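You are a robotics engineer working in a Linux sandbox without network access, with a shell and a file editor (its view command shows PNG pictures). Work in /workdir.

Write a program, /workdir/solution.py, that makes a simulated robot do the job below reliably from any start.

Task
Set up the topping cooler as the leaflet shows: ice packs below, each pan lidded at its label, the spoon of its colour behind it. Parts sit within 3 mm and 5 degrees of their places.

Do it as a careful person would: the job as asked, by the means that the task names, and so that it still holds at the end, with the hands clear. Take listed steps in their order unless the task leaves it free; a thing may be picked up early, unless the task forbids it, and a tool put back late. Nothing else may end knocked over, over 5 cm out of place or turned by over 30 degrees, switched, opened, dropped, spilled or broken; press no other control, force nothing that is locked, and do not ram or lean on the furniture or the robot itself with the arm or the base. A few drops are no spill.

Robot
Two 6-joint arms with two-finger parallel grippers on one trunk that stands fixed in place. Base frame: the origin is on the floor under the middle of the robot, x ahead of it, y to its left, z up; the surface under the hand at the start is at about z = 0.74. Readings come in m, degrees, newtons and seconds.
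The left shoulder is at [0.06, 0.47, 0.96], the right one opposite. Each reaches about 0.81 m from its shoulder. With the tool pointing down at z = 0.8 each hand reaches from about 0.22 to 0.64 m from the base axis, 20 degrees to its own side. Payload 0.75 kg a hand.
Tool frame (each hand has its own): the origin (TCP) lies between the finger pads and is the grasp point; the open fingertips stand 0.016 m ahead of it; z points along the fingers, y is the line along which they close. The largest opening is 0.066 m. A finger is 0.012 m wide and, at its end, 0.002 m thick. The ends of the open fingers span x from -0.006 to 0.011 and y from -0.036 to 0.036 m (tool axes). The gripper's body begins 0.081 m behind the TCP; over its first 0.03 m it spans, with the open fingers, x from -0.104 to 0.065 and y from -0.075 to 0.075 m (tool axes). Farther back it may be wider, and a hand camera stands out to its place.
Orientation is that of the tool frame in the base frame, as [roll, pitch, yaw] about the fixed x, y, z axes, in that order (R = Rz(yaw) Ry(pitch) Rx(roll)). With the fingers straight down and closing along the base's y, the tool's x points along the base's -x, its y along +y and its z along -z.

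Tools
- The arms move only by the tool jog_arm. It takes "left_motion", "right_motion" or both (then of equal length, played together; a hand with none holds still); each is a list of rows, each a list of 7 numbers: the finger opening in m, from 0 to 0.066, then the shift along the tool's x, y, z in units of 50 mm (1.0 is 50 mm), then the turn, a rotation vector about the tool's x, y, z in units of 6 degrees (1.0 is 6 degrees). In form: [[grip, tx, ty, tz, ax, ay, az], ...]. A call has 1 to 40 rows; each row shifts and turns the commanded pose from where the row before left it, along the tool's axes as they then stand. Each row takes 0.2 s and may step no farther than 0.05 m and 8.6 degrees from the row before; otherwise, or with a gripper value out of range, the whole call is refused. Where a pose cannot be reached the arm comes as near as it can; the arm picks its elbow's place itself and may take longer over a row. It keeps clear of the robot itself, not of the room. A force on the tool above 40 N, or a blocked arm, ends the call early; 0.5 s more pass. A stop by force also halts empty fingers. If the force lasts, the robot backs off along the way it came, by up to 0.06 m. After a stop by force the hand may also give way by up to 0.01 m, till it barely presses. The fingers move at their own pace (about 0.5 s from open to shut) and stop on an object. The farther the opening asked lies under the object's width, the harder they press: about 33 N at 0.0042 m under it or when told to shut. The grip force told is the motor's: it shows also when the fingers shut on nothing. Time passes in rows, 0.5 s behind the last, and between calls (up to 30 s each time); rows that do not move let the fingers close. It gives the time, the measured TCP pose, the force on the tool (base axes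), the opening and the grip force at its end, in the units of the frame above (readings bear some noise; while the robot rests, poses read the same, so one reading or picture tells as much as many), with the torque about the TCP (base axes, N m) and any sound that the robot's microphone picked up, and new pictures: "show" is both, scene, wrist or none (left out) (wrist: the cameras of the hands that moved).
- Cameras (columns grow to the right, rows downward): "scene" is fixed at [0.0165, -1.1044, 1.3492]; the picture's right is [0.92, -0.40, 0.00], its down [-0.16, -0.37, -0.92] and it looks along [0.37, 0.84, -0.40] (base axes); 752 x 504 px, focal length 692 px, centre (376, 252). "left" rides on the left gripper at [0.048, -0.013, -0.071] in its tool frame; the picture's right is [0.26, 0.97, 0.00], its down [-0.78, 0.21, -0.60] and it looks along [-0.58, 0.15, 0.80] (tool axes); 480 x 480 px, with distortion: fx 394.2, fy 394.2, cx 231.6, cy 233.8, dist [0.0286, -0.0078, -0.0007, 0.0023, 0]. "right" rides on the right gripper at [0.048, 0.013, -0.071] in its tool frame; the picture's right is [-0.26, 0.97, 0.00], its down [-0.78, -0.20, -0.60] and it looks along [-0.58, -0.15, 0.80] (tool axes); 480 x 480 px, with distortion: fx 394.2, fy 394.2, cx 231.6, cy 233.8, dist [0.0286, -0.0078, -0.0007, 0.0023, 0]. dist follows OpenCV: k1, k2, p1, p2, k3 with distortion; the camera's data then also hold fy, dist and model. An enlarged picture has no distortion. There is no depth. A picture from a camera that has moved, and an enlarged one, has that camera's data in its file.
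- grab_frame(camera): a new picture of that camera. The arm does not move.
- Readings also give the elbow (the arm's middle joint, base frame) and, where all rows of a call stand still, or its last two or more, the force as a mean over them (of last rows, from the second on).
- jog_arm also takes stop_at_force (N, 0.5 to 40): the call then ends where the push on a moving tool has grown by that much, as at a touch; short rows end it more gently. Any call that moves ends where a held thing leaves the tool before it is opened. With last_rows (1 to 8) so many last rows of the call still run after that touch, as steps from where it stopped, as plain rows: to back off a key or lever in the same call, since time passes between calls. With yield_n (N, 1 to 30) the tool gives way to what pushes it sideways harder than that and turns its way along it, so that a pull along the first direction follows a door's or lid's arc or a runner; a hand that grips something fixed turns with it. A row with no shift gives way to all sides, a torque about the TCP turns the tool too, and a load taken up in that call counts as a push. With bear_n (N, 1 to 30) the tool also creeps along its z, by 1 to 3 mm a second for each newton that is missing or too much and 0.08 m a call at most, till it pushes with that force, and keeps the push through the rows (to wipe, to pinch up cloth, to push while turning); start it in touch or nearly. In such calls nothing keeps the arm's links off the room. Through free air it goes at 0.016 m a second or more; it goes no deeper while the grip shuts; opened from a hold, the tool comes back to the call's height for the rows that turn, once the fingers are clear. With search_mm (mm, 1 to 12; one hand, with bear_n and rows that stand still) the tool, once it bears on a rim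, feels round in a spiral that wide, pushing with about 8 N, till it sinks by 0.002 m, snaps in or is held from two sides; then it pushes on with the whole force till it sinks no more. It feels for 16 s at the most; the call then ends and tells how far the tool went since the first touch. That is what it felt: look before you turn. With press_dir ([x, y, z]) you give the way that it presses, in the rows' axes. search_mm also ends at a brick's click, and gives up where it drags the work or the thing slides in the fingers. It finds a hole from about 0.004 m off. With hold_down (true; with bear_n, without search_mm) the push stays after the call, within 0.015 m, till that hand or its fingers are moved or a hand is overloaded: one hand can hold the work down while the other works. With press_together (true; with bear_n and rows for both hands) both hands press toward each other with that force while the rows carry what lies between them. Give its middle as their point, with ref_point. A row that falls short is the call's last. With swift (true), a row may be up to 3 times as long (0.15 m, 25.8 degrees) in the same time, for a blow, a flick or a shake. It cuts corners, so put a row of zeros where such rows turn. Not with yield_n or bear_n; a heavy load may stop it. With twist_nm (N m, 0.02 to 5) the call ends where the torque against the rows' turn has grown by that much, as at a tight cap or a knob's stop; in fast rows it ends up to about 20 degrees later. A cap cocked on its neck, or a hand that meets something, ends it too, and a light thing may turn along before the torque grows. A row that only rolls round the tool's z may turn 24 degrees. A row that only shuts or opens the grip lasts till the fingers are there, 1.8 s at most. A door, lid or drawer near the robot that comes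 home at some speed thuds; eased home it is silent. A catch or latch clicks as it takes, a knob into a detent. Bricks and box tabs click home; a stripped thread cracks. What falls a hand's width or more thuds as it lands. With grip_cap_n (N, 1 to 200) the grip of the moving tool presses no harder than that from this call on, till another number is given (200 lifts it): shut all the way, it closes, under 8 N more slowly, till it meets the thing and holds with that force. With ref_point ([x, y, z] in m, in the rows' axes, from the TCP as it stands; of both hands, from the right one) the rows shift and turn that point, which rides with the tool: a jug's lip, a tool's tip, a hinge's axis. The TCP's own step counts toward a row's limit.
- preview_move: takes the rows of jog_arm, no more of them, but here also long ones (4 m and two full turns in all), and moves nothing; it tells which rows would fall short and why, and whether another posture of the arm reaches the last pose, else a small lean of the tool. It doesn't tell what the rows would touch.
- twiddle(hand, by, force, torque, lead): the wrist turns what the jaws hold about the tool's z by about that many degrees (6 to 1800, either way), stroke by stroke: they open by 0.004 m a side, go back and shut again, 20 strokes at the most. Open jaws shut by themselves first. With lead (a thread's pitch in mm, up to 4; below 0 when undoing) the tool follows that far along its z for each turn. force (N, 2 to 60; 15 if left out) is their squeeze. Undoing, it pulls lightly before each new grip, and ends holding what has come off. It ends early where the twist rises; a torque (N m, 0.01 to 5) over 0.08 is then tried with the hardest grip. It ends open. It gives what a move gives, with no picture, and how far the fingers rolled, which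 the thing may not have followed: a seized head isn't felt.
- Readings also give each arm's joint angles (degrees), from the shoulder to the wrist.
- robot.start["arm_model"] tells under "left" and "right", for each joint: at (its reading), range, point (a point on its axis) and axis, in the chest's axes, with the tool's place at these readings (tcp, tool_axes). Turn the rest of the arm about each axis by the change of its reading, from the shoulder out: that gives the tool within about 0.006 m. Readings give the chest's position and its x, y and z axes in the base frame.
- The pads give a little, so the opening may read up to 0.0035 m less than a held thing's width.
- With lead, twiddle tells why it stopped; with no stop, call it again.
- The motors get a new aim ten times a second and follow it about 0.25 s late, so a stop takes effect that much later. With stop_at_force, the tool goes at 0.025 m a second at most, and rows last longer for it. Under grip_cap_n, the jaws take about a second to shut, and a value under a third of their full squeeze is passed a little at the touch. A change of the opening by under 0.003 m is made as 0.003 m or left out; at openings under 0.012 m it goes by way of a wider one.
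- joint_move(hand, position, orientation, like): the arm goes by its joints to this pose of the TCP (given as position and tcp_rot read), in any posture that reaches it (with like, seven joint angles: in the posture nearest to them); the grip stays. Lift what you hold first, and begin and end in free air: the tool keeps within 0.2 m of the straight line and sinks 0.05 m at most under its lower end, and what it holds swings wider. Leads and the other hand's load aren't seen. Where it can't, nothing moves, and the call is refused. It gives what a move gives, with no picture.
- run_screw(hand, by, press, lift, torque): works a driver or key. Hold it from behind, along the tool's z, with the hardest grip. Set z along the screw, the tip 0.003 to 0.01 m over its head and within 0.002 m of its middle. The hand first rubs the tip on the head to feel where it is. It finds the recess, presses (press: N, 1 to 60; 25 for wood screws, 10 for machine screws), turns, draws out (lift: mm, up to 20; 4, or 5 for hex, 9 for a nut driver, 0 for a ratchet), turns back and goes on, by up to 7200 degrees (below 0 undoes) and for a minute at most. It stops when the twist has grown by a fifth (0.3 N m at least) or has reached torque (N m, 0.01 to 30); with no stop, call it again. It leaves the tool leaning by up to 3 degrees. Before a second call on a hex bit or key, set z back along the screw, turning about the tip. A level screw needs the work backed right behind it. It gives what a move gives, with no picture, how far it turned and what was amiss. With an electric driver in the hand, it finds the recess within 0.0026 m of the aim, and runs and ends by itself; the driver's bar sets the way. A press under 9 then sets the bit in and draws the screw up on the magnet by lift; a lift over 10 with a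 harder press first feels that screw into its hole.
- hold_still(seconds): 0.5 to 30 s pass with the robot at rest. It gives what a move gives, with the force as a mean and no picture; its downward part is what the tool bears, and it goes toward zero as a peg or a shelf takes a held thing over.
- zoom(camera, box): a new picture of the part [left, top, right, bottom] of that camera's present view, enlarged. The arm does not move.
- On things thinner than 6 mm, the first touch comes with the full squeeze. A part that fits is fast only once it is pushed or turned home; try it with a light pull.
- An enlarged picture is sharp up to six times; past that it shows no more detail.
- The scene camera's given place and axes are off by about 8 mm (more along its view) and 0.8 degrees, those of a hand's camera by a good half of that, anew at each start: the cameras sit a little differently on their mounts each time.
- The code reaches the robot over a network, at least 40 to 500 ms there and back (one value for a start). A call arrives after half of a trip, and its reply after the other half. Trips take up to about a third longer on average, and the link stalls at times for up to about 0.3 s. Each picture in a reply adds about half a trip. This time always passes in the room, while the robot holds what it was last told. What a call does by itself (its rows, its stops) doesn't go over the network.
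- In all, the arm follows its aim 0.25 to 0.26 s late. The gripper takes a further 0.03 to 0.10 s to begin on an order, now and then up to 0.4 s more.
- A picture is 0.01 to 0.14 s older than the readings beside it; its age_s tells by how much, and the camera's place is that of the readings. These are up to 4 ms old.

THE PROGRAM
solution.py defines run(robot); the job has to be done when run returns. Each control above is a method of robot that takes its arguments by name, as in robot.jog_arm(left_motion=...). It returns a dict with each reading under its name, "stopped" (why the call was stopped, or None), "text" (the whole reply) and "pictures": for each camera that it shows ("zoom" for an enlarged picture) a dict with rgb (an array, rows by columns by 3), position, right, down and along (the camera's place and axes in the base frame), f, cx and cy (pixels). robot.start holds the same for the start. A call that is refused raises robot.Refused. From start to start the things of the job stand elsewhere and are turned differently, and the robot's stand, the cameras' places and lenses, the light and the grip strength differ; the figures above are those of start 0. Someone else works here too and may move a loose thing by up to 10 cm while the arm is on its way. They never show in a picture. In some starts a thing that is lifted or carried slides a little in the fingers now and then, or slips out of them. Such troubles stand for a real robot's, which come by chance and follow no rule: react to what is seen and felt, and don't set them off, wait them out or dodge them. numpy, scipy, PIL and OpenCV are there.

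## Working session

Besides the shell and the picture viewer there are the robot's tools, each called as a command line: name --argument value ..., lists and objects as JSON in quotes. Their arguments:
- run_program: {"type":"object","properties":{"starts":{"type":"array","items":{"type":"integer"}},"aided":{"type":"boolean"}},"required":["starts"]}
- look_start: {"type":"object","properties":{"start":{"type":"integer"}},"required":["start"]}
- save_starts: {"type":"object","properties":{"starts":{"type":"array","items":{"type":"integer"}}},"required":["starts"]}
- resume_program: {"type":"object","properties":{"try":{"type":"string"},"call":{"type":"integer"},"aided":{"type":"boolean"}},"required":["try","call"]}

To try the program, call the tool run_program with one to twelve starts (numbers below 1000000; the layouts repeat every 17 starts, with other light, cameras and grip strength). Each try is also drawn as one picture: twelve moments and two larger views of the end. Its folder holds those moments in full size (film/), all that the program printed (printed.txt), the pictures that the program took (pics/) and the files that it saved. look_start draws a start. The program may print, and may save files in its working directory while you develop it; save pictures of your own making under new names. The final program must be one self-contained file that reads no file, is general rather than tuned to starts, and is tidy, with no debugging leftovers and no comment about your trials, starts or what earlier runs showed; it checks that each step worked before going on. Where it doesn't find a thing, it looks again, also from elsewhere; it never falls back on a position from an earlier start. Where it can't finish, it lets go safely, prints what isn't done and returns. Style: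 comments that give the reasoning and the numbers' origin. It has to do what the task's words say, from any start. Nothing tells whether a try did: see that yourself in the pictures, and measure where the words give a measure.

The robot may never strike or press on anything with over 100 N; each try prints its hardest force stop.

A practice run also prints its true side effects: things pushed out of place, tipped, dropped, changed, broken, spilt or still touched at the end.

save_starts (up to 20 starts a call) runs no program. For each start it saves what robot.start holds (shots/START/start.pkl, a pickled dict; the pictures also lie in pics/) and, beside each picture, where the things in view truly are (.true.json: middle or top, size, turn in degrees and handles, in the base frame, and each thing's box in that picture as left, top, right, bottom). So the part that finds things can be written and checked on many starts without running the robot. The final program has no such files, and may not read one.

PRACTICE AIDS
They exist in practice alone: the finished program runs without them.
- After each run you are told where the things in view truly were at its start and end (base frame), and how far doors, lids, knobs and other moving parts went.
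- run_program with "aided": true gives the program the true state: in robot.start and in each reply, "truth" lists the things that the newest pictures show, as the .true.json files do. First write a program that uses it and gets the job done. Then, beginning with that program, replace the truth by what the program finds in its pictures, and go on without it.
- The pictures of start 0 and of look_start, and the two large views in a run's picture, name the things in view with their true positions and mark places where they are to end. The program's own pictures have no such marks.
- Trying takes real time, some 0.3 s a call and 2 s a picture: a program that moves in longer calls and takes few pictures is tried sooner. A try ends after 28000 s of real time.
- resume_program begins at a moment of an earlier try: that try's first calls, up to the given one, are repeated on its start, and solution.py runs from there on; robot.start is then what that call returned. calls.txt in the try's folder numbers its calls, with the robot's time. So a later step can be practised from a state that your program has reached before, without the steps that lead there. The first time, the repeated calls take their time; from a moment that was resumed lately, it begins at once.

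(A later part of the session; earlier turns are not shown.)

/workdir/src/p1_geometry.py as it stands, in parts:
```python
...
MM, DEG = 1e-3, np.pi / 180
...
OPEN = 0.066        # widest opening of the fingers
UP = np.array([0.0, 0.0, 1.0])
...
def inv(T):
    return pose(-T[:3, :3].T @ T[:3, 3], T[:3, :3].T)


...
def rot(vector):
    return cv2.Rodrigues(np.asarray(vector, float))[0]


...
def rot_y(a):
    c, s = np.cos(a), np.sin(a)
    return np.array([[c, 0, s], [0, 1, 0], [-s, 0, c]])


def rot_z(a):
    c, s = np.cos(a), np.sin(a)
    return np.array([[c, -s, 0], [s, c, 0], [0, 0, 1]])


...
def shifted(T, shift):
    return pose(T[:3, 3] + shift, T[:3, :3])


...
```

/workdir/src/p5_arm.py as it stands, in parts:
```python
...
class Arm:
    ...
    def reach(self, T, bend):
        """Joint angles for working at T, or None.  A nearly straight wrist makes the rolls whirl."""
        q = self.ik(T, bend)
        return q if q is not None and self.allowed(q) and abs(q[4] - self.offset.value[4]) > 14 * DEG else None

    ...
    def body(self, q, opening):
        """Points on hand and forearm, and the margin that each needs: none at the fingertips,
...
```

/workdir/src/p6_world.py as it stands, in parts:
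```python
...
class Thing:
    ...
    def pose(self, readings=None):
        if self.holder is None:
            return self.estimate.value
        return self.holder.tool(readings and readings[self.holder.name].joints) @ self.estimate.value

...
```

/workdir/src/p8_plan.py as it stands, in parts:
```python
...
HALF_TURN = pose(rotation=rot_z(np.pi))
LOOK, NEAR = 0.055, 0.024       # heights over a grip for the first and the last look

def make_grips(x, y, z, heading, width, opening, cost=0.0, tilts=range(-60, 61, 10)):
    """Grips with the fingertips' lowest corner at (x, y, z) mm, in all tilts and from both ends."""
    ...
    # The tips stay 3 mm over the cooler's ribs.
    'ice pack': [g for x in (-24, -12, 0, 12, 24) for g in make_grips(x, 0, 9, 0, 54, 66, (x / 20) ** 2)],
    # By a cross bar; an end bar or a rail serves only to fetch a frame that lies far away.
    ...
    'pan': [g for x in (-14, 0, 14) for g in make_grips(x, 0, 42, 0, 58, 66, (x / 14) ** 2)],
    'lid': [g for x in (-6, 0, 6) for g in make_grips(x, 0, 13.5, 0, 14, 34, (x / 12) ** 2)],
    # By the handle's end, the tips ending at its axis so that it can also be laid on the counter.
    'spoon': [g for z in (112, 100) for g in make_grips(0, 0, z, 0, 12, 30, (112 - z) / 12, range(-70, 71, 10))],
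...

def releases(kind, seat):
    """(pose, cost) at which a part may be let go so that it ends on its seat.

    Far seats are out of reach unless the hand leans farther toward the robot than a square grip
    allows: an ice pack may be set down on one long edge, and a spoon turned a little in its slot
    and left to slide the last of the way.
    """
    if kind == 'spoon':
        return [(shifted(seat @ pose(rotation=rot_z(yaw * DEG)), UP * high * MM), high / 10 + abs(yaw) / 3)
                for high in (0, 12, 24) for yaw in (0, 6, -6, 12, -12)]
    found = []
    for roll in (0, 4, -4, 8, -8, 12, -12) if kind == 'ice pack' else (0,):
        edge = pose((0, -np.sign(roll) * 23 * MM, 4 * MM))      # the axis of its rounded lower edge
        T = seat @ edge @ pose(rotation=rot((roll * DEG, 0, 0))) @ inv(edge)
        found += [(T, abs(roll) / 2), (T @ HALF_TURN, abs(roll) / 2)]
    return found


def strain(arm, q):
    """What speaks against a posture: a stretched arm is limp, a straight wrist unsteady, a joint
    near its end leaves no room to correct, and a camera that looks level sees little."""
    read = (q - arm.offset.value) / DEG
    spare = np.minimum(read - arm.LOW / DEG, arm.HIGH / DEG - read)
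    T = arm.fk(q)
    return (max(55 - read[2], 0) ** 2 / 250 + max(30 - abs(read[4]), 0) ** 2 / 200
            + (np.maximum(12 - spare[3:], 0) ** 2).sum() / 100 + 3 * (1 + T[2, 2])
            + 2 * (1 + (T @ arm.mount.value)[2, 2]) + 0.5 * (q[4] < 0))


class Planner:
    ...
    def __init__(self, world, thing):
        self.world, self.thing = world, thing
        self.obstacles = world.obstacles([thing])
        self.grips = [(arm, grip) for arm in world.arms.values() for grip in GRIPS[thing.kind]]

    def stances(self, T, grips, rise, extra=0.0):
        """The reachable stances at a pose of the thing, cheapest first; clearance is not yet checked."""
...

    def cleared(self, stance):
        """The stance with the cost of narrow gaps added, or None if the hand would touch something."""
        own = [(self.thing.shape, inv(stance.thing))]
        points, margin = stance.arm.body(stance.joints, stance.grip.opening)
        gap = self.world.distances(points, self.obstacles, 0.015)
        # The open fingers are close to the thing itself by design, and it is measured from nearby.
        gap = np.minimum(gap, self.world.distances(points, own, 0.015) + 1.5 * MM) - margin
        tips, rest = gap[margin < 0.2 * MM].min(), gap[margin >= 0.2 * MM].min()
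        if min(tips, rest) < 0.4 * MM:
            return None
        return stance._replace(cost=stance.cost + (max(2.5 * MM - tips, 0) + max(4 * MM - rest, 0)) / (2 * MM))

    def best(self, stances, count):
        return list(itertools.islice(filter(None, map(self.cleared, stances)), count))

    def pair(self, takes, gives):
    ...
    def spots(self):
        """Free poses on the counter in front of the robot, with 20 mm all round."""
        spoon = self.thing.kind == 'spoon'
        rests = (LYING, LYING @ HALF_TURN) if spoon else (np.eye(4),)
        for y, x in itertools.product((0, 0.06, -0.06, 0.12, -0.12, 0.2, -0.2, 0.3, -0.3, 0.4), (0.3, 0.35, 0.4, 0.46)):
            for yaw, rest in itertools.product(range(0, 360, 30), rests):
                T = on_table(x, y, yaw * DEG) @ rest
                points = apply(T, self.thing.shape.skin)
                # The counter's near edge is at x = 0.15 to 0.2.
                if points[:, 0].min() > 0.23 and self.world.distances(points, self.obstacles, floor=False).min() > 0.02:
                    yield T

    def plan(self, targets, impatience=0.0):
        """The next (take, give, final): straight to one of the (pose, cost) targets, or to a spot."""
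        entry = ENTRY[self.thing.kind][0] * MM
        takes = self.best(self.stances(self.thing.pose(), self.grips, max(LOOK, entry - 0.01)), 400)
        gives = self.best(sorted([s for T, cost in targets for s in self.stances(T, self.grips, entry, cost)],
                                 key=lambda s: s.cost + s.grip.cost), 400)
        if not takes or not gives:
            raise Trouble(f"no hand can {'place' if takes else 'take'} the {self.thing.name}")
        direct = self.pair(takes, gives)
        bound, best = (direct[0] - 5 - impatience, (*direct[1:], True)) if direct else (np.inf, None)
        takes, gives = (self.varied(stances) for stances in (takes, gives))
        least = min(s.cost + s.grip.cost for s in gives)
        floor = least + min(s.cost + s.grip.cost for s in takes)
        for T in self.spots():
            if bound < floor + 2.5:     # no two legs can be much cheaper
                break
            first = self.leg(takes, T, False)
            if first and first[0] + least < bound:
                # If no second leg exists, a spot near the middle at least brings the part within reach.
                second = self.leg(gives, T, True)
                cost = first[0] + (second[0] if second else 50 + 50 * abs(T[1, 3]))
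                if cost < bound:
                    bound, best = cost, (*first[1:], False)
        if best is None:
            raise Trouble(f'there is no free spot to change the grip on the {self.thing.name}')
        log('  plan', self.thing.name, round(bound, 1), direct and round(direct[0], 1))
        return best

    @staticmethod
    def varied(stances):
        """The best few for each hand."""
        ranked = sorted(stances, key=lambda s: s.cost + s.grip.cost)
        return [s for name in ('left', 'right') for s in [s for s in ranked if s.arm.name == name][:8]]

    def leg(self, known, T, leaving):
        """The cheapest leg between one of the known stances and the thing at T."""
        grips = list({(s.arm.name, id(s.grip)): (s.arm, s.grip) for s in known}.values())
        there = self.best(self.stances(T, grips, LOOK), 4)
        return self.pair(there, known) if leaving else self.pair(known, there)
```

```bash
cd /workdir && python - <<'E'
s=open('/workdir/src/p8_plan.py').read()
a=s.index("def releases");b=s.index("def strain")
s=s[:a]+'''def releases(kind, seat):
    """(pose, cost) at which a part may be let go so that it ends on its seat, cheapest first.

    Far seats are out of reach unless the hand is higher, or leans farther toward the robot, than
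    a square grip allows.  So an ice pack may be set down on one edge or corner, and a spoon may be
    turned a little in its slot and left to slide the last of the way.
    """
    found = [(seat, 0), (seat @ HALF_TURN, 0)]
    if kind == 'spoon':
        found = [(shifted(seat @ pose(rotation=rot_z(yaw * DEG)), UP * high * MM), high / 10 + abs(yaw) / 2)
                 for high in (0, 12, 24) for yaw in (0, 6, -6, 12, -12)]
    if kind == 'ice pack':
        found = []
        for roll, pitch in itertools.product((0, 4, -4, 8, -8), (0, 5, -5, 10, -10, 15, -15)):
            corner = pose(np.array([np.sign(pitch) * 48.5, -np.sign(roll) * 23, 4]) * MM)   # inside its rounding
            T = seat @ corner @ pose(rotation=rot((roll * DEG, 0, 0)) @ rot_y(pitch * DEG)) @ inv(corner)
            found += [(T @ turn, abs(roll) / 2 + abs(pitch) / 3) for turn in (np.eye(4), HALF_TURN)]
    return sorted(found, key=lambda f: f[1])


'''+s[b:]
s=s.replace("for x in (-24, -12, 0, 12, 24) for g in make_grips(x, 0, 9, 0, 54, 66, (x / 20) ** 2)]","for x in range(-36, 37, 12) for g in make_grips(x, 0, 9, 0, 54, 66, (x / 20) ** 2)]")
s=s.replace('''    'lid': [g for x in (-6, 0, 6) for g in make_grips(x, 0, 13.5, 0, 14, 34, (x / 12) ** 2)],
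''','''    # By the knob, or by the plate's edges where the knob is out of reach.
    'lid': [g for x in (-6, 0, 6) for g in make_grips(x, 0, 13.5, 0, 14, 34, (x / 12) ** 2)]
           + [g for x in (-36, 36) for g in make_grips(x, 0, 3, 0, 58, 66, 6)],
''')
s=s.replace('''    def cleared(self, stance):''','''    def cleared(self, stance, taking):''')
s=s.replace("points, margin = stance.arm.body(stance.joints, stance.grip.opening)","grip = stance.grip\n        points, margin = stance.arm.body(stance.joints, grip.opening if taking else min(grip.width + SLACK, OPEN))")
s=s.replace('''    def best(self, stances, count):
        return list(itertools.islice(filter(None, map(self.cleared, stances)), count))
''','''    def best(self, stances, taking, count=200):
        return list(itertools.islice(filter(None, (self.cleared(s, taking) for s in stances)), count))
''')
s=s.replace("LOOK, NEAR =","SLACK = 8 * MM                  # how much the fingers open to let go\nLOOK, NEAR =")
a=s.index("        takes = self.best(");b=s.index("        if not takes or not gives")
s=s[:a]+'''        takes, gives = self.best(self.stances(self.thing.pose(), self.grips, LOOK), True), []
        for T, cost in targets:
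            if cost < min([s.cost + s.grip.cost for s in gives], default=np.inf):
                gives += self.best(self.stances(T, self.grips, entry, cost), False)
'''+s[b:]
a=s.index("    @staticmethod\n    def varied");b=s.index("    def leg(")
s=s[:a]+'''    def varied(self, stances):
        """The best few for each hand, of those whose grip also suits the thing at rest on the counter."""
        def steep(s):
            return min((rest @ s.grip.tool)[2, 2] for rest in self.rests)

        ranked = sorted([s for s in stances if steep(s) < -0.6], key=lambda s: s.cost + s.grip.cost + 3 * steep(s))
        return [s for name in ('left', 'right') for s in [s for s in ranked if s.arm.name == name][:10]]

'''+s[b:]
s=s.replace('''        spoon = self.thing.kind == 'spoon'
        rests = (LYING, LYING @ HALF_TURN) if spoon else (np.eye(4),)
''','').replace("range(0, 360, 30), rests)","range(0, 360, 30), self.rests)")
s=s.replace("        self.grips = [(arm","        self.rests = (LYING, LYING @ HALF_TURN) if thing.kind == 'spoon' else (np.eye(4),)\n        self.grips = [(arm")
s=s.replace("there = self.best(self.stances(T, grips, LOOK), 4)","there = self.best(self.stances(T, grips, LOOK), leaving, 4)")
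s=s.replace("least = min(s.cost + s.grip.cost for s in gives)","least = min([s.cost + s.grip.cost for s in gives], default=np.inf)").replace("floor = least + min(s.cost + s.grip.cost for s in takes)","floor = least + min([s.cost + s.grip.cost for s in takes], default=np.inf)")
open('/workdir/src/p8_plan.py','w').write(s)
E
cd dev; export OMP_NUM_THREADS=1 OPENBLAS_NUM_THREADS=1; time (python t18.py 0 1 2 3 4 5 6 7 > o1.txt & python t18.py 8 9 10 11 12 13 14 15 16 > o2.txt; wait); cat o1.txt o2.txt | awk '/==/||/FAIL/||/c=[4-9]/||/c=[1-9][0-9]/||/g=[3-9]/' | cut -c1-170; grep -c . o1.txt o2.txt
```

```text
== layout 0 [0.544 0.07 ]
brown spoon right g=0.0 c=1.6 tilt=30 q=[ 65  61  53  19  40 -37] -> seat+0/6 c=6.1 tilt=60F q=[ 50  60  46 -63  42 -99] 0.4s
== layout 1 [ 0.544 -0.03 ]
== layout 2 [0.544 0.07 ]
frame       left  g=4.0 c=2.4 tilt=40F q=[-12  67  44   8  29 168] -> [0.3  0.12] c=0.8 tilt=40F q=[ -49   28  136 -120   29  -23] 0.9s
brown spoon right g=0.0 c=1.6 tilt=30 q=[ 65  61  53  19  40 -37] -> seat+0/6 c=6.1 tilt=60F q=[ 50  60  46 -63  42 -99] 0.3s
== layout 3 [0.594 0.07 ]
ice pack    left  g=0.4 c=1.6 tilt=30 q=[-10  42  91 -36  57 120] -> seat+14/16 c=12.2 tilt=45 q=[-30  68  40 -47  54  84] 5.2s
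brown spoon right g=0.0 c=0.3 tilt=20F q=[ 59  41  91 -11  66 -25] -> seat+24/12 c=15.7 tilt=70 q=[ 45  64  39 -74  33  83] 0.2s
== layout 4 [0.544 0.12 ]
   FAIL no hand can take the lid
== layout 5 [0.544 0.12 ]
frame       left  g=4.0 c=0.5 tilt=30F q=[  -5   62   52  -12   38 -157] -> [0.3 0. ] c=1.1 tilt=30F q=[ -63   35  108  -53   16 -104] 1.4s
== layout 6 [0.544 0.02 ]
frame       left  g=4.0 c=1.4 tilt=40F q=[ -13   65   49 -148  -34  -49] -> [0.3 0. ] c=0.8 tilt=40F q=[-48  43  96 -72  27 -75] 0.8s
brown spoon left  g=0.0 c=4.4 tilt=55 q=[ -9   5 148 -12 -28   7] -> [0.35 0.26] c=0.4 tilt=30F q=[-56  52  73  16  82  28] 2.6s
red spoon   left  g=0.0 c=4.6 tilt=65 q=[ -8  15 143  -8 -44   3] -> [0.27 0.34] c=0.3 tilt=20F q=[  8  23 130 -24  42 -33] 3.5s
blue spoon  left  g=0.0 c=4.6 tilt=65 q=[ -7  20 134  -8 -38   4] -> seat+24/0 c=8.6 tilt=70 q=[-52  60  48  79  49 -96] 1.6s
== layout 7 [ 0.594 -0.03 ]
ice pack    left  g=0.0 c=0.7 tilt=20F q=[ -19   63   45  -21   67 -102] -> seat+12/13 c=11.2 tilt=31F q=[ -34   67   35  -25   56 -112] 4.7s
red spoon   left  g=0.0 c=1.4 tilt=55F q=[-22  21 120 112  29  45] -> seat+0/6 c=6.5 tilt=60F q=[-44  62  43  59  38 106] 0.6s
blue spoon  right g=0.0 c=0.3 tilt=20F q=[ 65  35 104 -20  55 -41] -> seat+24/6 c=12.4 tilt=70 q=[ 46  63  41 -76  38  88] 0.2s
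== layout 8 [0.544 0.07 ]
frame       left  g=4.0 c=1.1 tilt=30F q=[-12  61  54   8  36 166] -> [0.35 0.  ] c=1.1 tilt=30F q=[-57  38 101 132 -22  75] 1.8s
brown spoon right g=0.0 c=1.6 tilt=30 q=[ 65  61  53  19  40 -37] -> seat+0/6 c=6.1 tilt=60F q=[ 50  60  46 -63  42 -99] 0.3s
== layout 9 [0.544 0.02 ]
== layout 10 [ 0.544 -0.03 ]
== layout 11 [0.544 0.02 ]
frame       left  g=4.0 c=1.3 tilt=30F q=[  -1   65   45   -8   41 -165] -> [0.3 0. ] c=0.4 tilt=30F q=[ -50   43   90  -41   29 -107] 0.9s
brown spoon left  g=0.0 c=4.6 tilt=65 q=[ -7   9 158   0 -52   0] -> [0.35 0.26] c=0.3 tilt=20F q=[-54  45  83  12  69  30] 4.8s
red spoon   left  g=0.0 c=4.6 tilt=65 q=[ -7  13 149   0 -47   0] -> [0.27 0.34] c=0.3 tilt=20F q=[  8  23 130 -24  42 -33] 3.7s
blue spoon  left  g=0.0 c=4.6 tilt=65 q=[ -7  17 139   0 -41   0] -> seat+24/0 c=8.6 tilt=70 q=[-52  60  48  79  49 -96] 0.3s
== layout 12 [0.544 0.12 ]
   FAIL no hand can take the lid
   FAIL no hand can take the lid
== layout 13 [0.544 0.07 ]
   FAIL no hand can take the lid
brown spoon left  g=0.0 c=4.1 tilt=65 q=[ -23   21  130  106   53 -149] -> seat+24/6 c=12.0 tilt=70 q=[-52  62  44  77  44 -92] 2.8s
== layout 14 [ 0.544 -0.03 ]
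== layout 15 [0.544 0.12 ]
== layout 16 [ 0.544 -0.03 ]
frame       left  g=4.0 c=2.8 tilt=40 q=[-20  68  43  -7  30  10] -> [0.35 0.06] c=2.3 tilt=40 q=[-50  33 118 -99  25 133] 1.4s
o1.txt:145
o2.txt:156/workdir/dev/t18.py:13: RuntimeWarning: invalid value encountered in arccos
  T=s.arm.fk(s.joints);return f"c={s.cost:.1f} tilt={np.arccos(-T[2,2])/DEG:.0f}{'F' if T[2,0]>0 else ''} q={(s.joints/DEG).round().astype(int)}"

real	2m31.256s
user	3m37.180s
sys	0m0.398s
```

```bash
cd /workdir && ls -la . src dev && wc -l src/*.py && cat build.sh && cat src/p1_geometry.py src/p2_shapes.py
```

```text
.:
total 88
drwxr-xr-x  8 agent agent  4096 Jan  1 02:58 .
drwxr-xr-x 22 root  root   4096 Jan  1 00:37 ..
-rwxr-xr-x  1 agent agent   145 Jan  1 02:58 build.sh
drwxr-xr-x  2 agent agent  4096 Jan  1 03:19 dev
drwxr-xr-x  2 agent agent  4096 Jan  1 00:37 pics
drwxr-xr-x 14 agent agent  4096 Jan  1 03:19 runs
drwxr-xr-x 19 agent agent  4096 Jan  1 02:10 shots
-rw-r--r--  1 agent agent 53220 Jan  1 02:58 solution.py
drwxr-xr-x  2 agent agent  4096 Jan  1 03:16 src
drwxr-xr-x  3 agent agent  4096 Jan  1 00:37 start0

dev:
total 118940
drwxr-xr-x 2 agent agent      4096 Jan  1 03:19 .
drwxr-xr-x 8 agent agent      4096 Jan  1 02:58 ..
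-rw-r--r-- 1 agent agent      4826 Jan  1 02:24 base.py
-rw-r--r-- 1 agent agent     33157 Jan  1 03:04 cal.pkl
-rw-r--r-- 1 agent agent      1686 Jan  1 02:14 e1.py
-rw-r--r-- 1 agent agent      1141 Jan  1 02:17 e2.py
-rw-r--r-- 1 agent agent       920 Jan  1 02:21 e3.py
-rw-r--r-- 1 agent agent      1515 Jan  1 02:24 e4.py
-rw-r--r-- 1 agent agent      1039 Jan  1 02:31 e5.py
-rw-r--r-- 1 agent agent       843 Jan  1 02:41 e6.py
-rw-r--r-- 1 agent agent      1927 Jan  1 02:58 e7.py
-rw-r--r-- 1 agent agent    193886 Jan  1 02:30 err5.pkl
-rw-r--r-- 1 agent agent      1356 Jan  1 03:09 hooks.py
-rw-r--r-- 1 agent agent      4438 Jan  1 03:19 lib.py
-rw-r--r-- 1 agent agent   2716254 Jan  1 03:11 m0.png
-rw-r--r-- 1 agent agent   1336787 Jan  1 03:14 m1.png
-rw-r--r-- 1 agent agent   2526080 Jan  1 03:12 m12.png
-rw-r--r-- 1 agent agent   2864064 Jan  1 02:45 m2.png
-rw-r--r-- 1 agent agent   2600753 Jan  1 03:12 m3.png
-rw-r--r-- 1 agent agent      4415 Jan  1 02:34 models.py
-rw-r--r-- 1 agent agent       528 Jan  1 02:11 mont.py
-rw-r--r-- 1 agent agent 109299627 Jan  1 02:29 o.pkl
-rw-r--r-- 1 agent agent     18059 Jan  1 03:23 o1.txt
-rw-r--r-- 1 agent agent     19042 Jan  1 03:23 o2.txt
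-rw-r--r-- 1 agent agent       975 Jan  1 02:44 plot.py
-rw-r--r-- 1 agent agent       388 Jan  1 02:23 t1.py
-rw-r--r-- 1 agent agent      1066 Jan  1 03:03 t10.py
-rw-r--r-- 1 agent agent      1230 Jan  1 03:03 t11.py
-rw-r--r-- 1 agent agent      3808 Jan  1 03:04 t12.py
-rw-r--r-- 1 agent agent      1295 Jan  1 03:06 t13.py
-rw-r--r-- 1 agent agent      1572 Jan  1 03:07 t14.py
-rw-r--r-- 1 agent agent      1115 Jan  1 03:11 t15.py
-rw-r--r-- 1 agent agent       511 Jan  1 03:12 t16.py
-rw-r--r-- 1 agent agent       728 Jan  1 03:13 t17.py
-rw-r--r-- 1 agent agent      2012 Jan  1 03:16 t18.py
-rw-r--r-- 1 agent agent      1145 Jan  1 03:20 t19.py
-rw-r--r-- 1 agent agent       959 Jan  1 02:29 t2.py
-rw-r--r-- 1 agent agent      1406 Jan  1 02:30 t3.py
-rw-r--r-- 1 agent agent      1138 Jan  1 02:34 t4.py
-rw-r--r-- 1 agent agent      2951 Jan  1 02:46 t5.py
-rw-r--r-- 1 agent agent      2576 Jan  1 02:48 t6.py
-rw-r--r-- 1 agent agent       695 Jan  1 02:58 t7.py
-rw-r--r-- 1 agent agent       500 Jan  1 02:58 t8.py
-rw-r--r-- 1 agent agent       777 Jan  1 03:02 t9.py
-rw-r--r-- 1 agent agent     10123 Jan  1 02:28 vis.py

src:
total 96
drwxr-xr-x 2 agent agent  4096 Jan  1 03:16 .
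drwxr-xr-x 8 agent agent  4096 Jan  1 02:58 ..
-rw-r--r-- 1 agent agent  4143 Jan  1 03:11 p1_geometry.py
-rw-r--r-- 1 agent agent  9457 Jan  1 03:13 p2_shapes.py
-rw-r--r-- 1 agent agent  3279 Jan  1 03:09 p3_belief.py
-rw-r--r-- 1 agent agent  9229 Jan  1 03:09 p4_vision.py
-rw-r--r-- 1 agent agent  9230 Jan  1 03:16 p5_arm.py
-rw-r--r-- 1 agent agent 15251 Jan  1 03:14 p6_world.py
-rw-r--r-- 1 agent agent 12233 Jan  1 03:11 p7_search.py
-rw-r--r-- 1 agent agent 10178 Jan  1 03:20 p8_plan.py
  131 src/p1_geometry.py
  212 src/p2_shapes.py
   79 src/p3_belief.py
  169 src/p4_vision.py
  184 src/p5_arm.py
  300 src/p6_world.py
  222 src/p7_search.py
  174 src/p8_plan.py
 1471 total
#!/bin/bash
cd /workdir; if [ -n "$1" ]; then cat src/p[1-9]*.py dev/hooks.py dev/$1.py > solution.py; else cat src/p[1-9]*.py > solution.py; fi
"""Sets up the topping cooler in the leaflet's order: ice packs, frame, pans, lids, spoons.

The joint readings are off by degrees, while the parts have about a millimetre of play.  So the
program first calibrates both arms on the cooler, and from then on measures every part by fitting
its edges to the pictures: before it is taken, in the fingers, and after it is let go.  Neither arm
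reaches all places; a part that has to change hands or grip is set down on a free spot in between.

Lengths are in m and angles in rad, except in the drawings of the parts and the hand (mm).  The
parts' sizes were measured with the cameras; the robot's are those of its description.
"""
import copy
import itertools
from collections import namedtuple

import cv2
import numpy as np
from scipy.linalg import block_diag
from scipy.spatial import cKDTree
from scipy.spatial.transform import Rotation

MM, DEG = 1e-3, np.pi / 180
TABLE = 0.74        # height of the counter
OPEN = 0.066        # widest opening of the fingers
UP = np.array([0.0, 0.0, 1.0])


class Trouble(Exception):
    """A step could not be done; the text says which."""


# ---------------------------------------------------------------------------- poses

def pose(position=(0, 0, 0), rotation=np.eye(3)):
    T = np.eye(4)
    T[:3, :3], T[:3, 3] = rotation, position
    return T


def inv(T):
    return pose(-T[:3, :3].T @ T[:3, 3], T[:3, :3].T)


def apply(T, points):
    return np.asarray(points) @ T[:3, :3].T + T[:3, 3]


def unit(v):
    v = np.asarray(v, float)
    return v / np.maximum(np.linalg.norm(v, axis=-1, keepdims=True), 1e-12)


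def rot(vector):
    return cv2.Rodrigues(np.asarray(vector, float))[0]


def rotvec(R):
    return Rotation.from_matrix(R).as_rotvec()


def rot_y(a):
    c, s = np.cos(a), np.sin(a)
    return np.array([[c, 0, s], [0, 1, 0], [-s, 0, c]])


def rot_z(a):
    c, s = np.cos(a), np.sin(a)
    return np.array([[c, -s, 0], [s, c, 0], [0, 0, 1]])


def twist(d):
    """The pose for a shift d[:3] and a turn d[3:]."""
    return pose(d[:3], rot(d[3:]))


def between(A, B):
    """Shift and turn from pose A to pose B, in the axes of A."""
    D = inv(A) @ B
    return np.r_[D[:3, 3], rotvec(D[:3, :3])]


def shifted(T, shift):
    return pose(T[:3, 3] + shift, T[:3, :3])


def on_table(x, y, yaw):
    return pose((x, y, TABLE), rot_z(yaw))


def yaw_of(T):
    return np.arctan2(-T[0, 1], T[1, 1])


def lean(heading, tilt):
    """Tool axes with the fingers down, then leaning by tilt toward heading; they close level."""
    return rot_z(heading) @ rot_y(-tilt) @ np.diag([-1.0, 1, -1])


def sigmas(mm, degrees):
    """Six standard deviations from mm and degrees (each one number or three)."""
    return np.r_[np.ones(3) * mm * MM, np.ones(3) * degrees * DEG]


def box_distance(points, boxes):
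    """Signed distance of each point from the nearest of the boxes [[low, high], ...]."""
    d = np.abs(points[:, None] - boxes.mean(1)) - (boxes[:, 1] - boxes[:, 0]) / 2
    return (np.linalg.norm(np.maximum(d, 0), axis=2) + np.minimum(d.max(2), 0)).min(1)


def behind_boxes(points, eye, boxes, grow):
    """Which points are hidden from the eye by the boxes, each grown by that much."""
    boxes = boxes[((boxes[:, 1] - boxes[:, 0]) > -2 * grow).all(1)]
    ray = (eye - points)[:, None]
    ray[np.abs(ray) < 1e-9] = 1e-9
    a, b = (boxes[:, 0] - grow - points[:, None]) / ray, (boxes[:, 1] + grow - points[:, None]) / ray
    enter, leave = np.minimum(a, b).max(2), np.maximum(a, b).min(2)
    return ((enter < leave) & (leave > 0) & (enter < 1)).any(1)


def corners(low, high):
    return np.array(list(itertools.product(*zip(low, high))), float).reshape(2, 2, 2, 3)


def skin(block, spacing):
    """Points on the faces of a block that is given by its 2 x 2 x 2 corners."""
    counts = [int(np.linalg.norm(np.diff(block, axis=k), axis=-1).max() / spacing) + 2 for k in range(3)]
    t = np.stack(np.meshgrid(*[np.linspace(0, 1, n) for n in counts]), -1).reshape(-1, 3)
    t = t[((t == 0) | (t == 1)).any(1)]
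    w = np.stack([1 - t, t], -1)
    return np.einsum('ni,nj,nk,ijkx->nx', w[:, 0], w[:, 1], w[:, 2], block)


# ---------------------------------------------------------------------------- drawings of the parts

# How the colour just inside an edge differs from that just outside, as a direction in RGB.
ANY, LIGHT, DARK, PALE, CYAN = (0, 0, 0), (1, 1, 1), (-1, -1, -1), (0.2, 0.5, 1), (-1, 0.2, 0.6)
PITCH = 79          # mm from one label, pan or spoon slot to the next
WELL = -14          # mm from the cooler's middle to the middle of its well
SLOTS = 76          # mm from the cooler's middle back to the spoon slots
FLOOR, LEDGE, RIM = 12, 58, 72      # heights in the cooler, mm


class Shape:
    """A part's straight edges (for the cameras) and solid boxes (for hiding and for clearance).

    The origin is the middle of the part's underside.  Each edge has the normals of its two faces,
    and shows as 'outline', 'crease', 'both', or as a 'mark' painted on the first face.
    """

    def __init__(self, roundness=0.4):
        self.roundness = roundness * MM     # how far the edges lie inside the boxes
        self.edges, self.boxes = [], []

    def edge(self, a, b, face, side, show='outline', radius=0, tint=ANY):
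        self.edges.append((np.multiply(a, MM), np.multiply(b, MM), unit(face), unit(side),
                           show, radius * MM, unit(tint)))

    def ring(self, x, y, hx, hy, z, up=1, out=1, cut=1, sides='xXyY', slope=0, bevel=0, **kind):
        """Level edges of a rectangle, of a top or underside (up), of a block or a hole (out)."""
        for name in sides:
            s = 1 if name.isupper() else -1
            if name in 'xX':
                a, b, n = (x + s * hx, y - hy + cut, z), (x + s * hx, y + hy - cut, z), (s, 0, 0)
            else:
                a, b, n = (x - hx + cut, y + s * hy, z), (x + hx - cut, y + s * hy, z), (0, s, 0)
            n = np.multiply(n, out)
            self.edge(a, b, up * UP + bevel * n, n + slope * up * UP, **kind)

    def posts(self, x, y, hx, hy, low, high, radius=0, ends=(-1, 1), **kind):
        """Upright edges of a block."""
        for a, b in itertools.product(ends, (-1, 1)):
            foot = (x + a * (hx - radius), y + b * (hy - radius))
            self.edge((*foot, low), (*foot, high), (a, 0, 0), (0, b, 0), radius=radius, **kind)

    def box(self, x, y, hx, hy, low, high):
        self.boxes.append(np.array([[x - hx, y - hy, low], [x + hx, y + hy, high]]) * MM)

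    def done(self):
        self.a, self.b, self.face, self.side, self.show, self.radius, self.tint = map(np.array, zip(*self.edges))
        self.boxes = np.array(self.boxes).reshape(-1, 2, 3)
        if len(self.boxes):
            self.bounds = np.array([self.boxes[:, 0].min(0), self.boxes[:, 1].max(0)])
            self.middle = self.bounds.mean(0)
            self.size = np.linalg.norm(self.bounds[1] - self.bounds[0])
            self.corners = corners(*self.bounds).reshape(8, 3)
            self.skin = np.concatenate([skin(corners(*b), 14 * MM) for b in self.boxes])
        return self


def draw_cooler():
    """The labels face -x."""
    s = Shape()
    s.ring(WELL, 0, 76, 131, RIM, cut=8, sides='xyY', tint=DARK)
    s.ring(WELL, 0, 76, 131, RIM, cut=8, sides='xyY', show='crease', tint=LIGHT)
    s.ring(WELL, 0, 68, 123, RIM, out=-1, cut=6, tint=LIGHT)
    s.ring(WELL, 0, 66, 121, RIM - 2, out=-1, cut=6, show='crease', tint=LIGHT, bevel=1)
    s.ring(WELL, 0, 60, 115, LEDGE, out=-1, cut=8, show='both', tint=LIGHT)
    s.ring(WELL, 0, 72.7, 127.7, 0, up=-1, cut=8, sides='xyY', slope=-0.3, tint=DARK)
    s.posts(WELL, 0, 76, 131, 12, 70, radius=6, tint=DARK)
    s.ring(SLOTS, 0, 14, 110, RIM, sides='XyY', cut=2, tint=DARK)
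    s.posts(SLOTS, 0, 14, 110, 2, 70, ends=(1,), tint=DARK)
    for y in (-PITCH, 0, PITCH):
        s.ring(SLOTS, y, 6.6, 14.6, RIM, out=-1, show='both', tint=LIGHT)
        # A label is 70 x 35 with a white field of 66.5 x 14.4.
        for (w, h, tint), k in itertools.product(((35, 17.5, ANY), (33.2, 7.2, LIGHT)), (-1, 1)):
            x, z = -90.7, 44.8
            s.edge((x, y - w + 1, z + k * h), (x, y + w - 1, z + k * h), (-1, 0, 0), (0, 0, k), 'mark', tint=tint)
            s.edge((x, y + k * w, z - h + 1), (x, y + k * w, z + h - 1), (-1, 0, 0), (0, k, 0), 'mark', tint=tint)
    ribs = [(WELL + a * 31.5, b * 58, 3, 40) for a in (-1, 1) for b in (-1, 1)] + [(WELL, 0, 30, 4)]
    for x, y, hx, hy in ribs:
        s.ring(x, y, hx - 1.5, hy - 1.5, FLOOR + 6, slope=1, cut=0.5, tint=LIGHT)
        s.ring(x, y, hx, hy, FLOOR + 4, bevel=1, cut=0.5, show='both', tint=LIGHT)
        s.box(x, y, hx, hy, FLOOR, FLOOR + 6)
    for k in (-1, 1):
        s.box(WELL + k * 71.5, 0, 4.5, 131, 10, RIM)
        s.box(WELL, k * 126.5, 76, 4.5, 10, RIM)
        s.box(WELL + k * 66.5, 0, 6.5, 128, 0, LEDGE)
        s.box(WELL, k * 121.5, 73, 6.5, 0, LEDGE)
    s.box(SLOTS, 0, 14, 110, 0, RIM)
    s.box(WELL, 0, 73, 128, 0, FLOOR)
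    return s.done()


def draw_ice():
    s = Shape(roundness=2)
    s.ring(0, 0, 48.5, 23, 16, cut=2, radius=4, tint=CYAN)
    s.ring(0, 0, 48.5, 23, 4, up=-1, cut=2, radius=4, tint=CYAN)
    s.posts(0, 0, 52.5, 27, 4, 16, radius=5, tint=CYAN)
    s.box(0, 0, 52.5, 27, 0, 20)
    return s.done()


def draw_frame():
    s = Shape()
    s.ring(0, 0, 120, 65, 12, show='both')
    s.ring(0, 0, 120, 65, 0, up=-1)
    s.posts(0, 0, 120, 65, 1, 11)
    for x in (-PITCH, 0, PITCH):
        s.ring(x, 0, 25.4, 51.4, 12, out=-1, show='both')
        s.ring(x, 0, 25.4, 51.4, 0, up=-1, out=-1)
    for k in (-1, 1):
        s.box(0, k * 58.2, 120, 6.8, 0, 12)
        s.box(k * 112.2, 0, 7.8, 65, 0, 12)
        s.box(k * PITCH / 2, 0, 14.1, 65, 0, 12)
    return s.done()


def draw_pan():
    """A coloured collar, which rests on the frame, over a white tub."""
    s = Shape(roundness=1.6)
    s.ring(0, 0, 55, 29, 60, cut=5, show='both')
    s.ring(0, 0, 52.6, 27, 60, out=-1, cut=4, tint=LIGHT)
    s.ring(0, 0, 55, 29, 34, up=-1, cut=5)
    s.posts(0, 0, 55, 29, 36, 58, radius=5)
    s.posts(0, 0, 50, 24, 12, 32, radius=3)
    s.ring(0, 0, 48, 22, 0, up=-1, slope=-0.3, cut=5, tint=LIGHT)
    s.box(0, 0, 55, 29, 34, 60)
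    s.box(0, 0, 50, 24, 0, 36)
    return s.done()


def draw_lid():
    """A milky plate with a skirt below, which goes into the pan, and a white knob."""
    s = Shape(roundness=1.5)
    s.ring(0, 0, 55, 29, 10, cut=5, tint=PALE)
    s.ring(0, 0, 55, 29, 6, up=-1, cut=5, tint=PALE)
    s.ring(0, 0, 16, 7, 26, cut=3, show='both', tint=LIGHT)
    s.posts(0, 0, 16, 7, 11, 24, radius=3.5)
    s.ring(0, 0, 16, 7, 10, up=-1, cut=3)
    s.box(0, 0, 55, 29, 6, 10)
    s.box(0, 0, 50, 24, 0, 6)
    s.box(0, 0, 16, 7, 10, 26)
    return s.done()


def draw_spoon():
    """Standing on its bowl, which is wide along y; the handle is 10 x 12 with cut corners."""
    s = Shape(roundness=1.5)
    outline = [(5, 4.5), (3.5, 6), (-3.5, 6), (-5, 4.5), (-5, -4.5), (-3.5, -6), (3.5, -6), (5, -4.5)]
    for k, point in enumerate(outline):
        s.edge((*point, 58), (*point, 125), rot_z(k * np.pi / 4)[:, 0], rot_z((k + 1) * np.pi / 4)[:, 0])
    s.ring(0, 0, 3.4, 4.6, 130, slope=0.4)
    s.box(0, 0, 5, 6, 36, 130)
    s.box(0, 0, 4, 13, 0, 36)
    return s.done()


def draw_stand():
    s = Shape()
    s.ring(0, 0, 60.2, 20.2, 50, tint=PALE)
    s.posts(0, 0, 60.2, 20.2, 7, 49, tint=PALE)
    s.ring(0, 0, 65, 28, 0, up=-1)
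    s.ring(0, 0, 65, 28, 5)
    for x in (-45, 0, 45):
        s.ring(x, 0, 6.6, 14.4, 50, out=-1, show='both', tint=LIGHT)
    s.box(0, 0, 60, 20, 0, 50)
    s.box(0, 0, 65, 28, 0, 5)
    return s.done()


def draw_leaflet():
    """A board that faces -x and leans back; for clearance it is a flight of steps."""
    s = Shape(roundness=40)
    foot, top = np.array([-95.0, 0, 3]), np.array([49.0, 0, 273])
    slant, half = top - foot, np.array([0, 210, 0])
    face = np.cross(slant, half)
    s.edge(foot - half, foot + half, face, -slant, 'mark', tint=PALE)
    s.edge(top - half, top + half, face, slant, 'mark')
    for k in (-1, 1):
        s.edge(foot + k * half, top + k * half, face, k * half, 'mark', tint=PALE)
    for t in np.arange(12) / 12:
        x = foot[0] + t * slant[0]
        s.box((x + 97) / 2, 0, (97 - x) / 2, 210, 0, (t + 1 / 12) * top[2])
    return s.done()


def finger_point(side, opening, depth, across, outer):
    """A point (mm, tool axes) on a long edge of a finger, depth mm behind its tip.

    The tips stand 16 mm ahead of the TCP.  The tapers are those of the fingers' outlines in the
    hand cameras.
    """
    width = 4.9 + depth * (0.228 if outer else 0.337)
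    thickness = 2.55 + 0.365 * min(depth, 52) if outer else 0.089 * depth
    return np.array([2.25 + across * width, side * (opening / MM / 2 + 0.17 + thickness), 16 - depth])


def draw_fingers(opening):
    """The three edges of each finger that make its outline in its own hand's camera."""
    s = Shape()
    for side in (-1, 1):
        def at(*where):
            return finger_point(side, opening, *where)
        facing = (1, 0, -1)
        s.edge(at(2, -1, False), at(45, -1, False), facing, (0, -side, 0), 'mark', tint=DARK)
        s.edge(at(2, 1, True), at(28, 1, True), facing, (1, side, 1), 'mark', tint=DARK)
        s.edge(at(0, -0.8, False), at(0, 0.8, False), facing, (0, -side, 1), 'mark', tint=DARK)
    return s.done()


SHAPES = {'cooler': draw_cooler(), 'ice pack': draw_ice(), 'frame': draw_frame(), 'pan': draw_pan(),
          'lid': draw_lid(), 'spoon': draw_spoon(), 'stand': draw_stand(), 'leaflet': draw_leaflet()}
```

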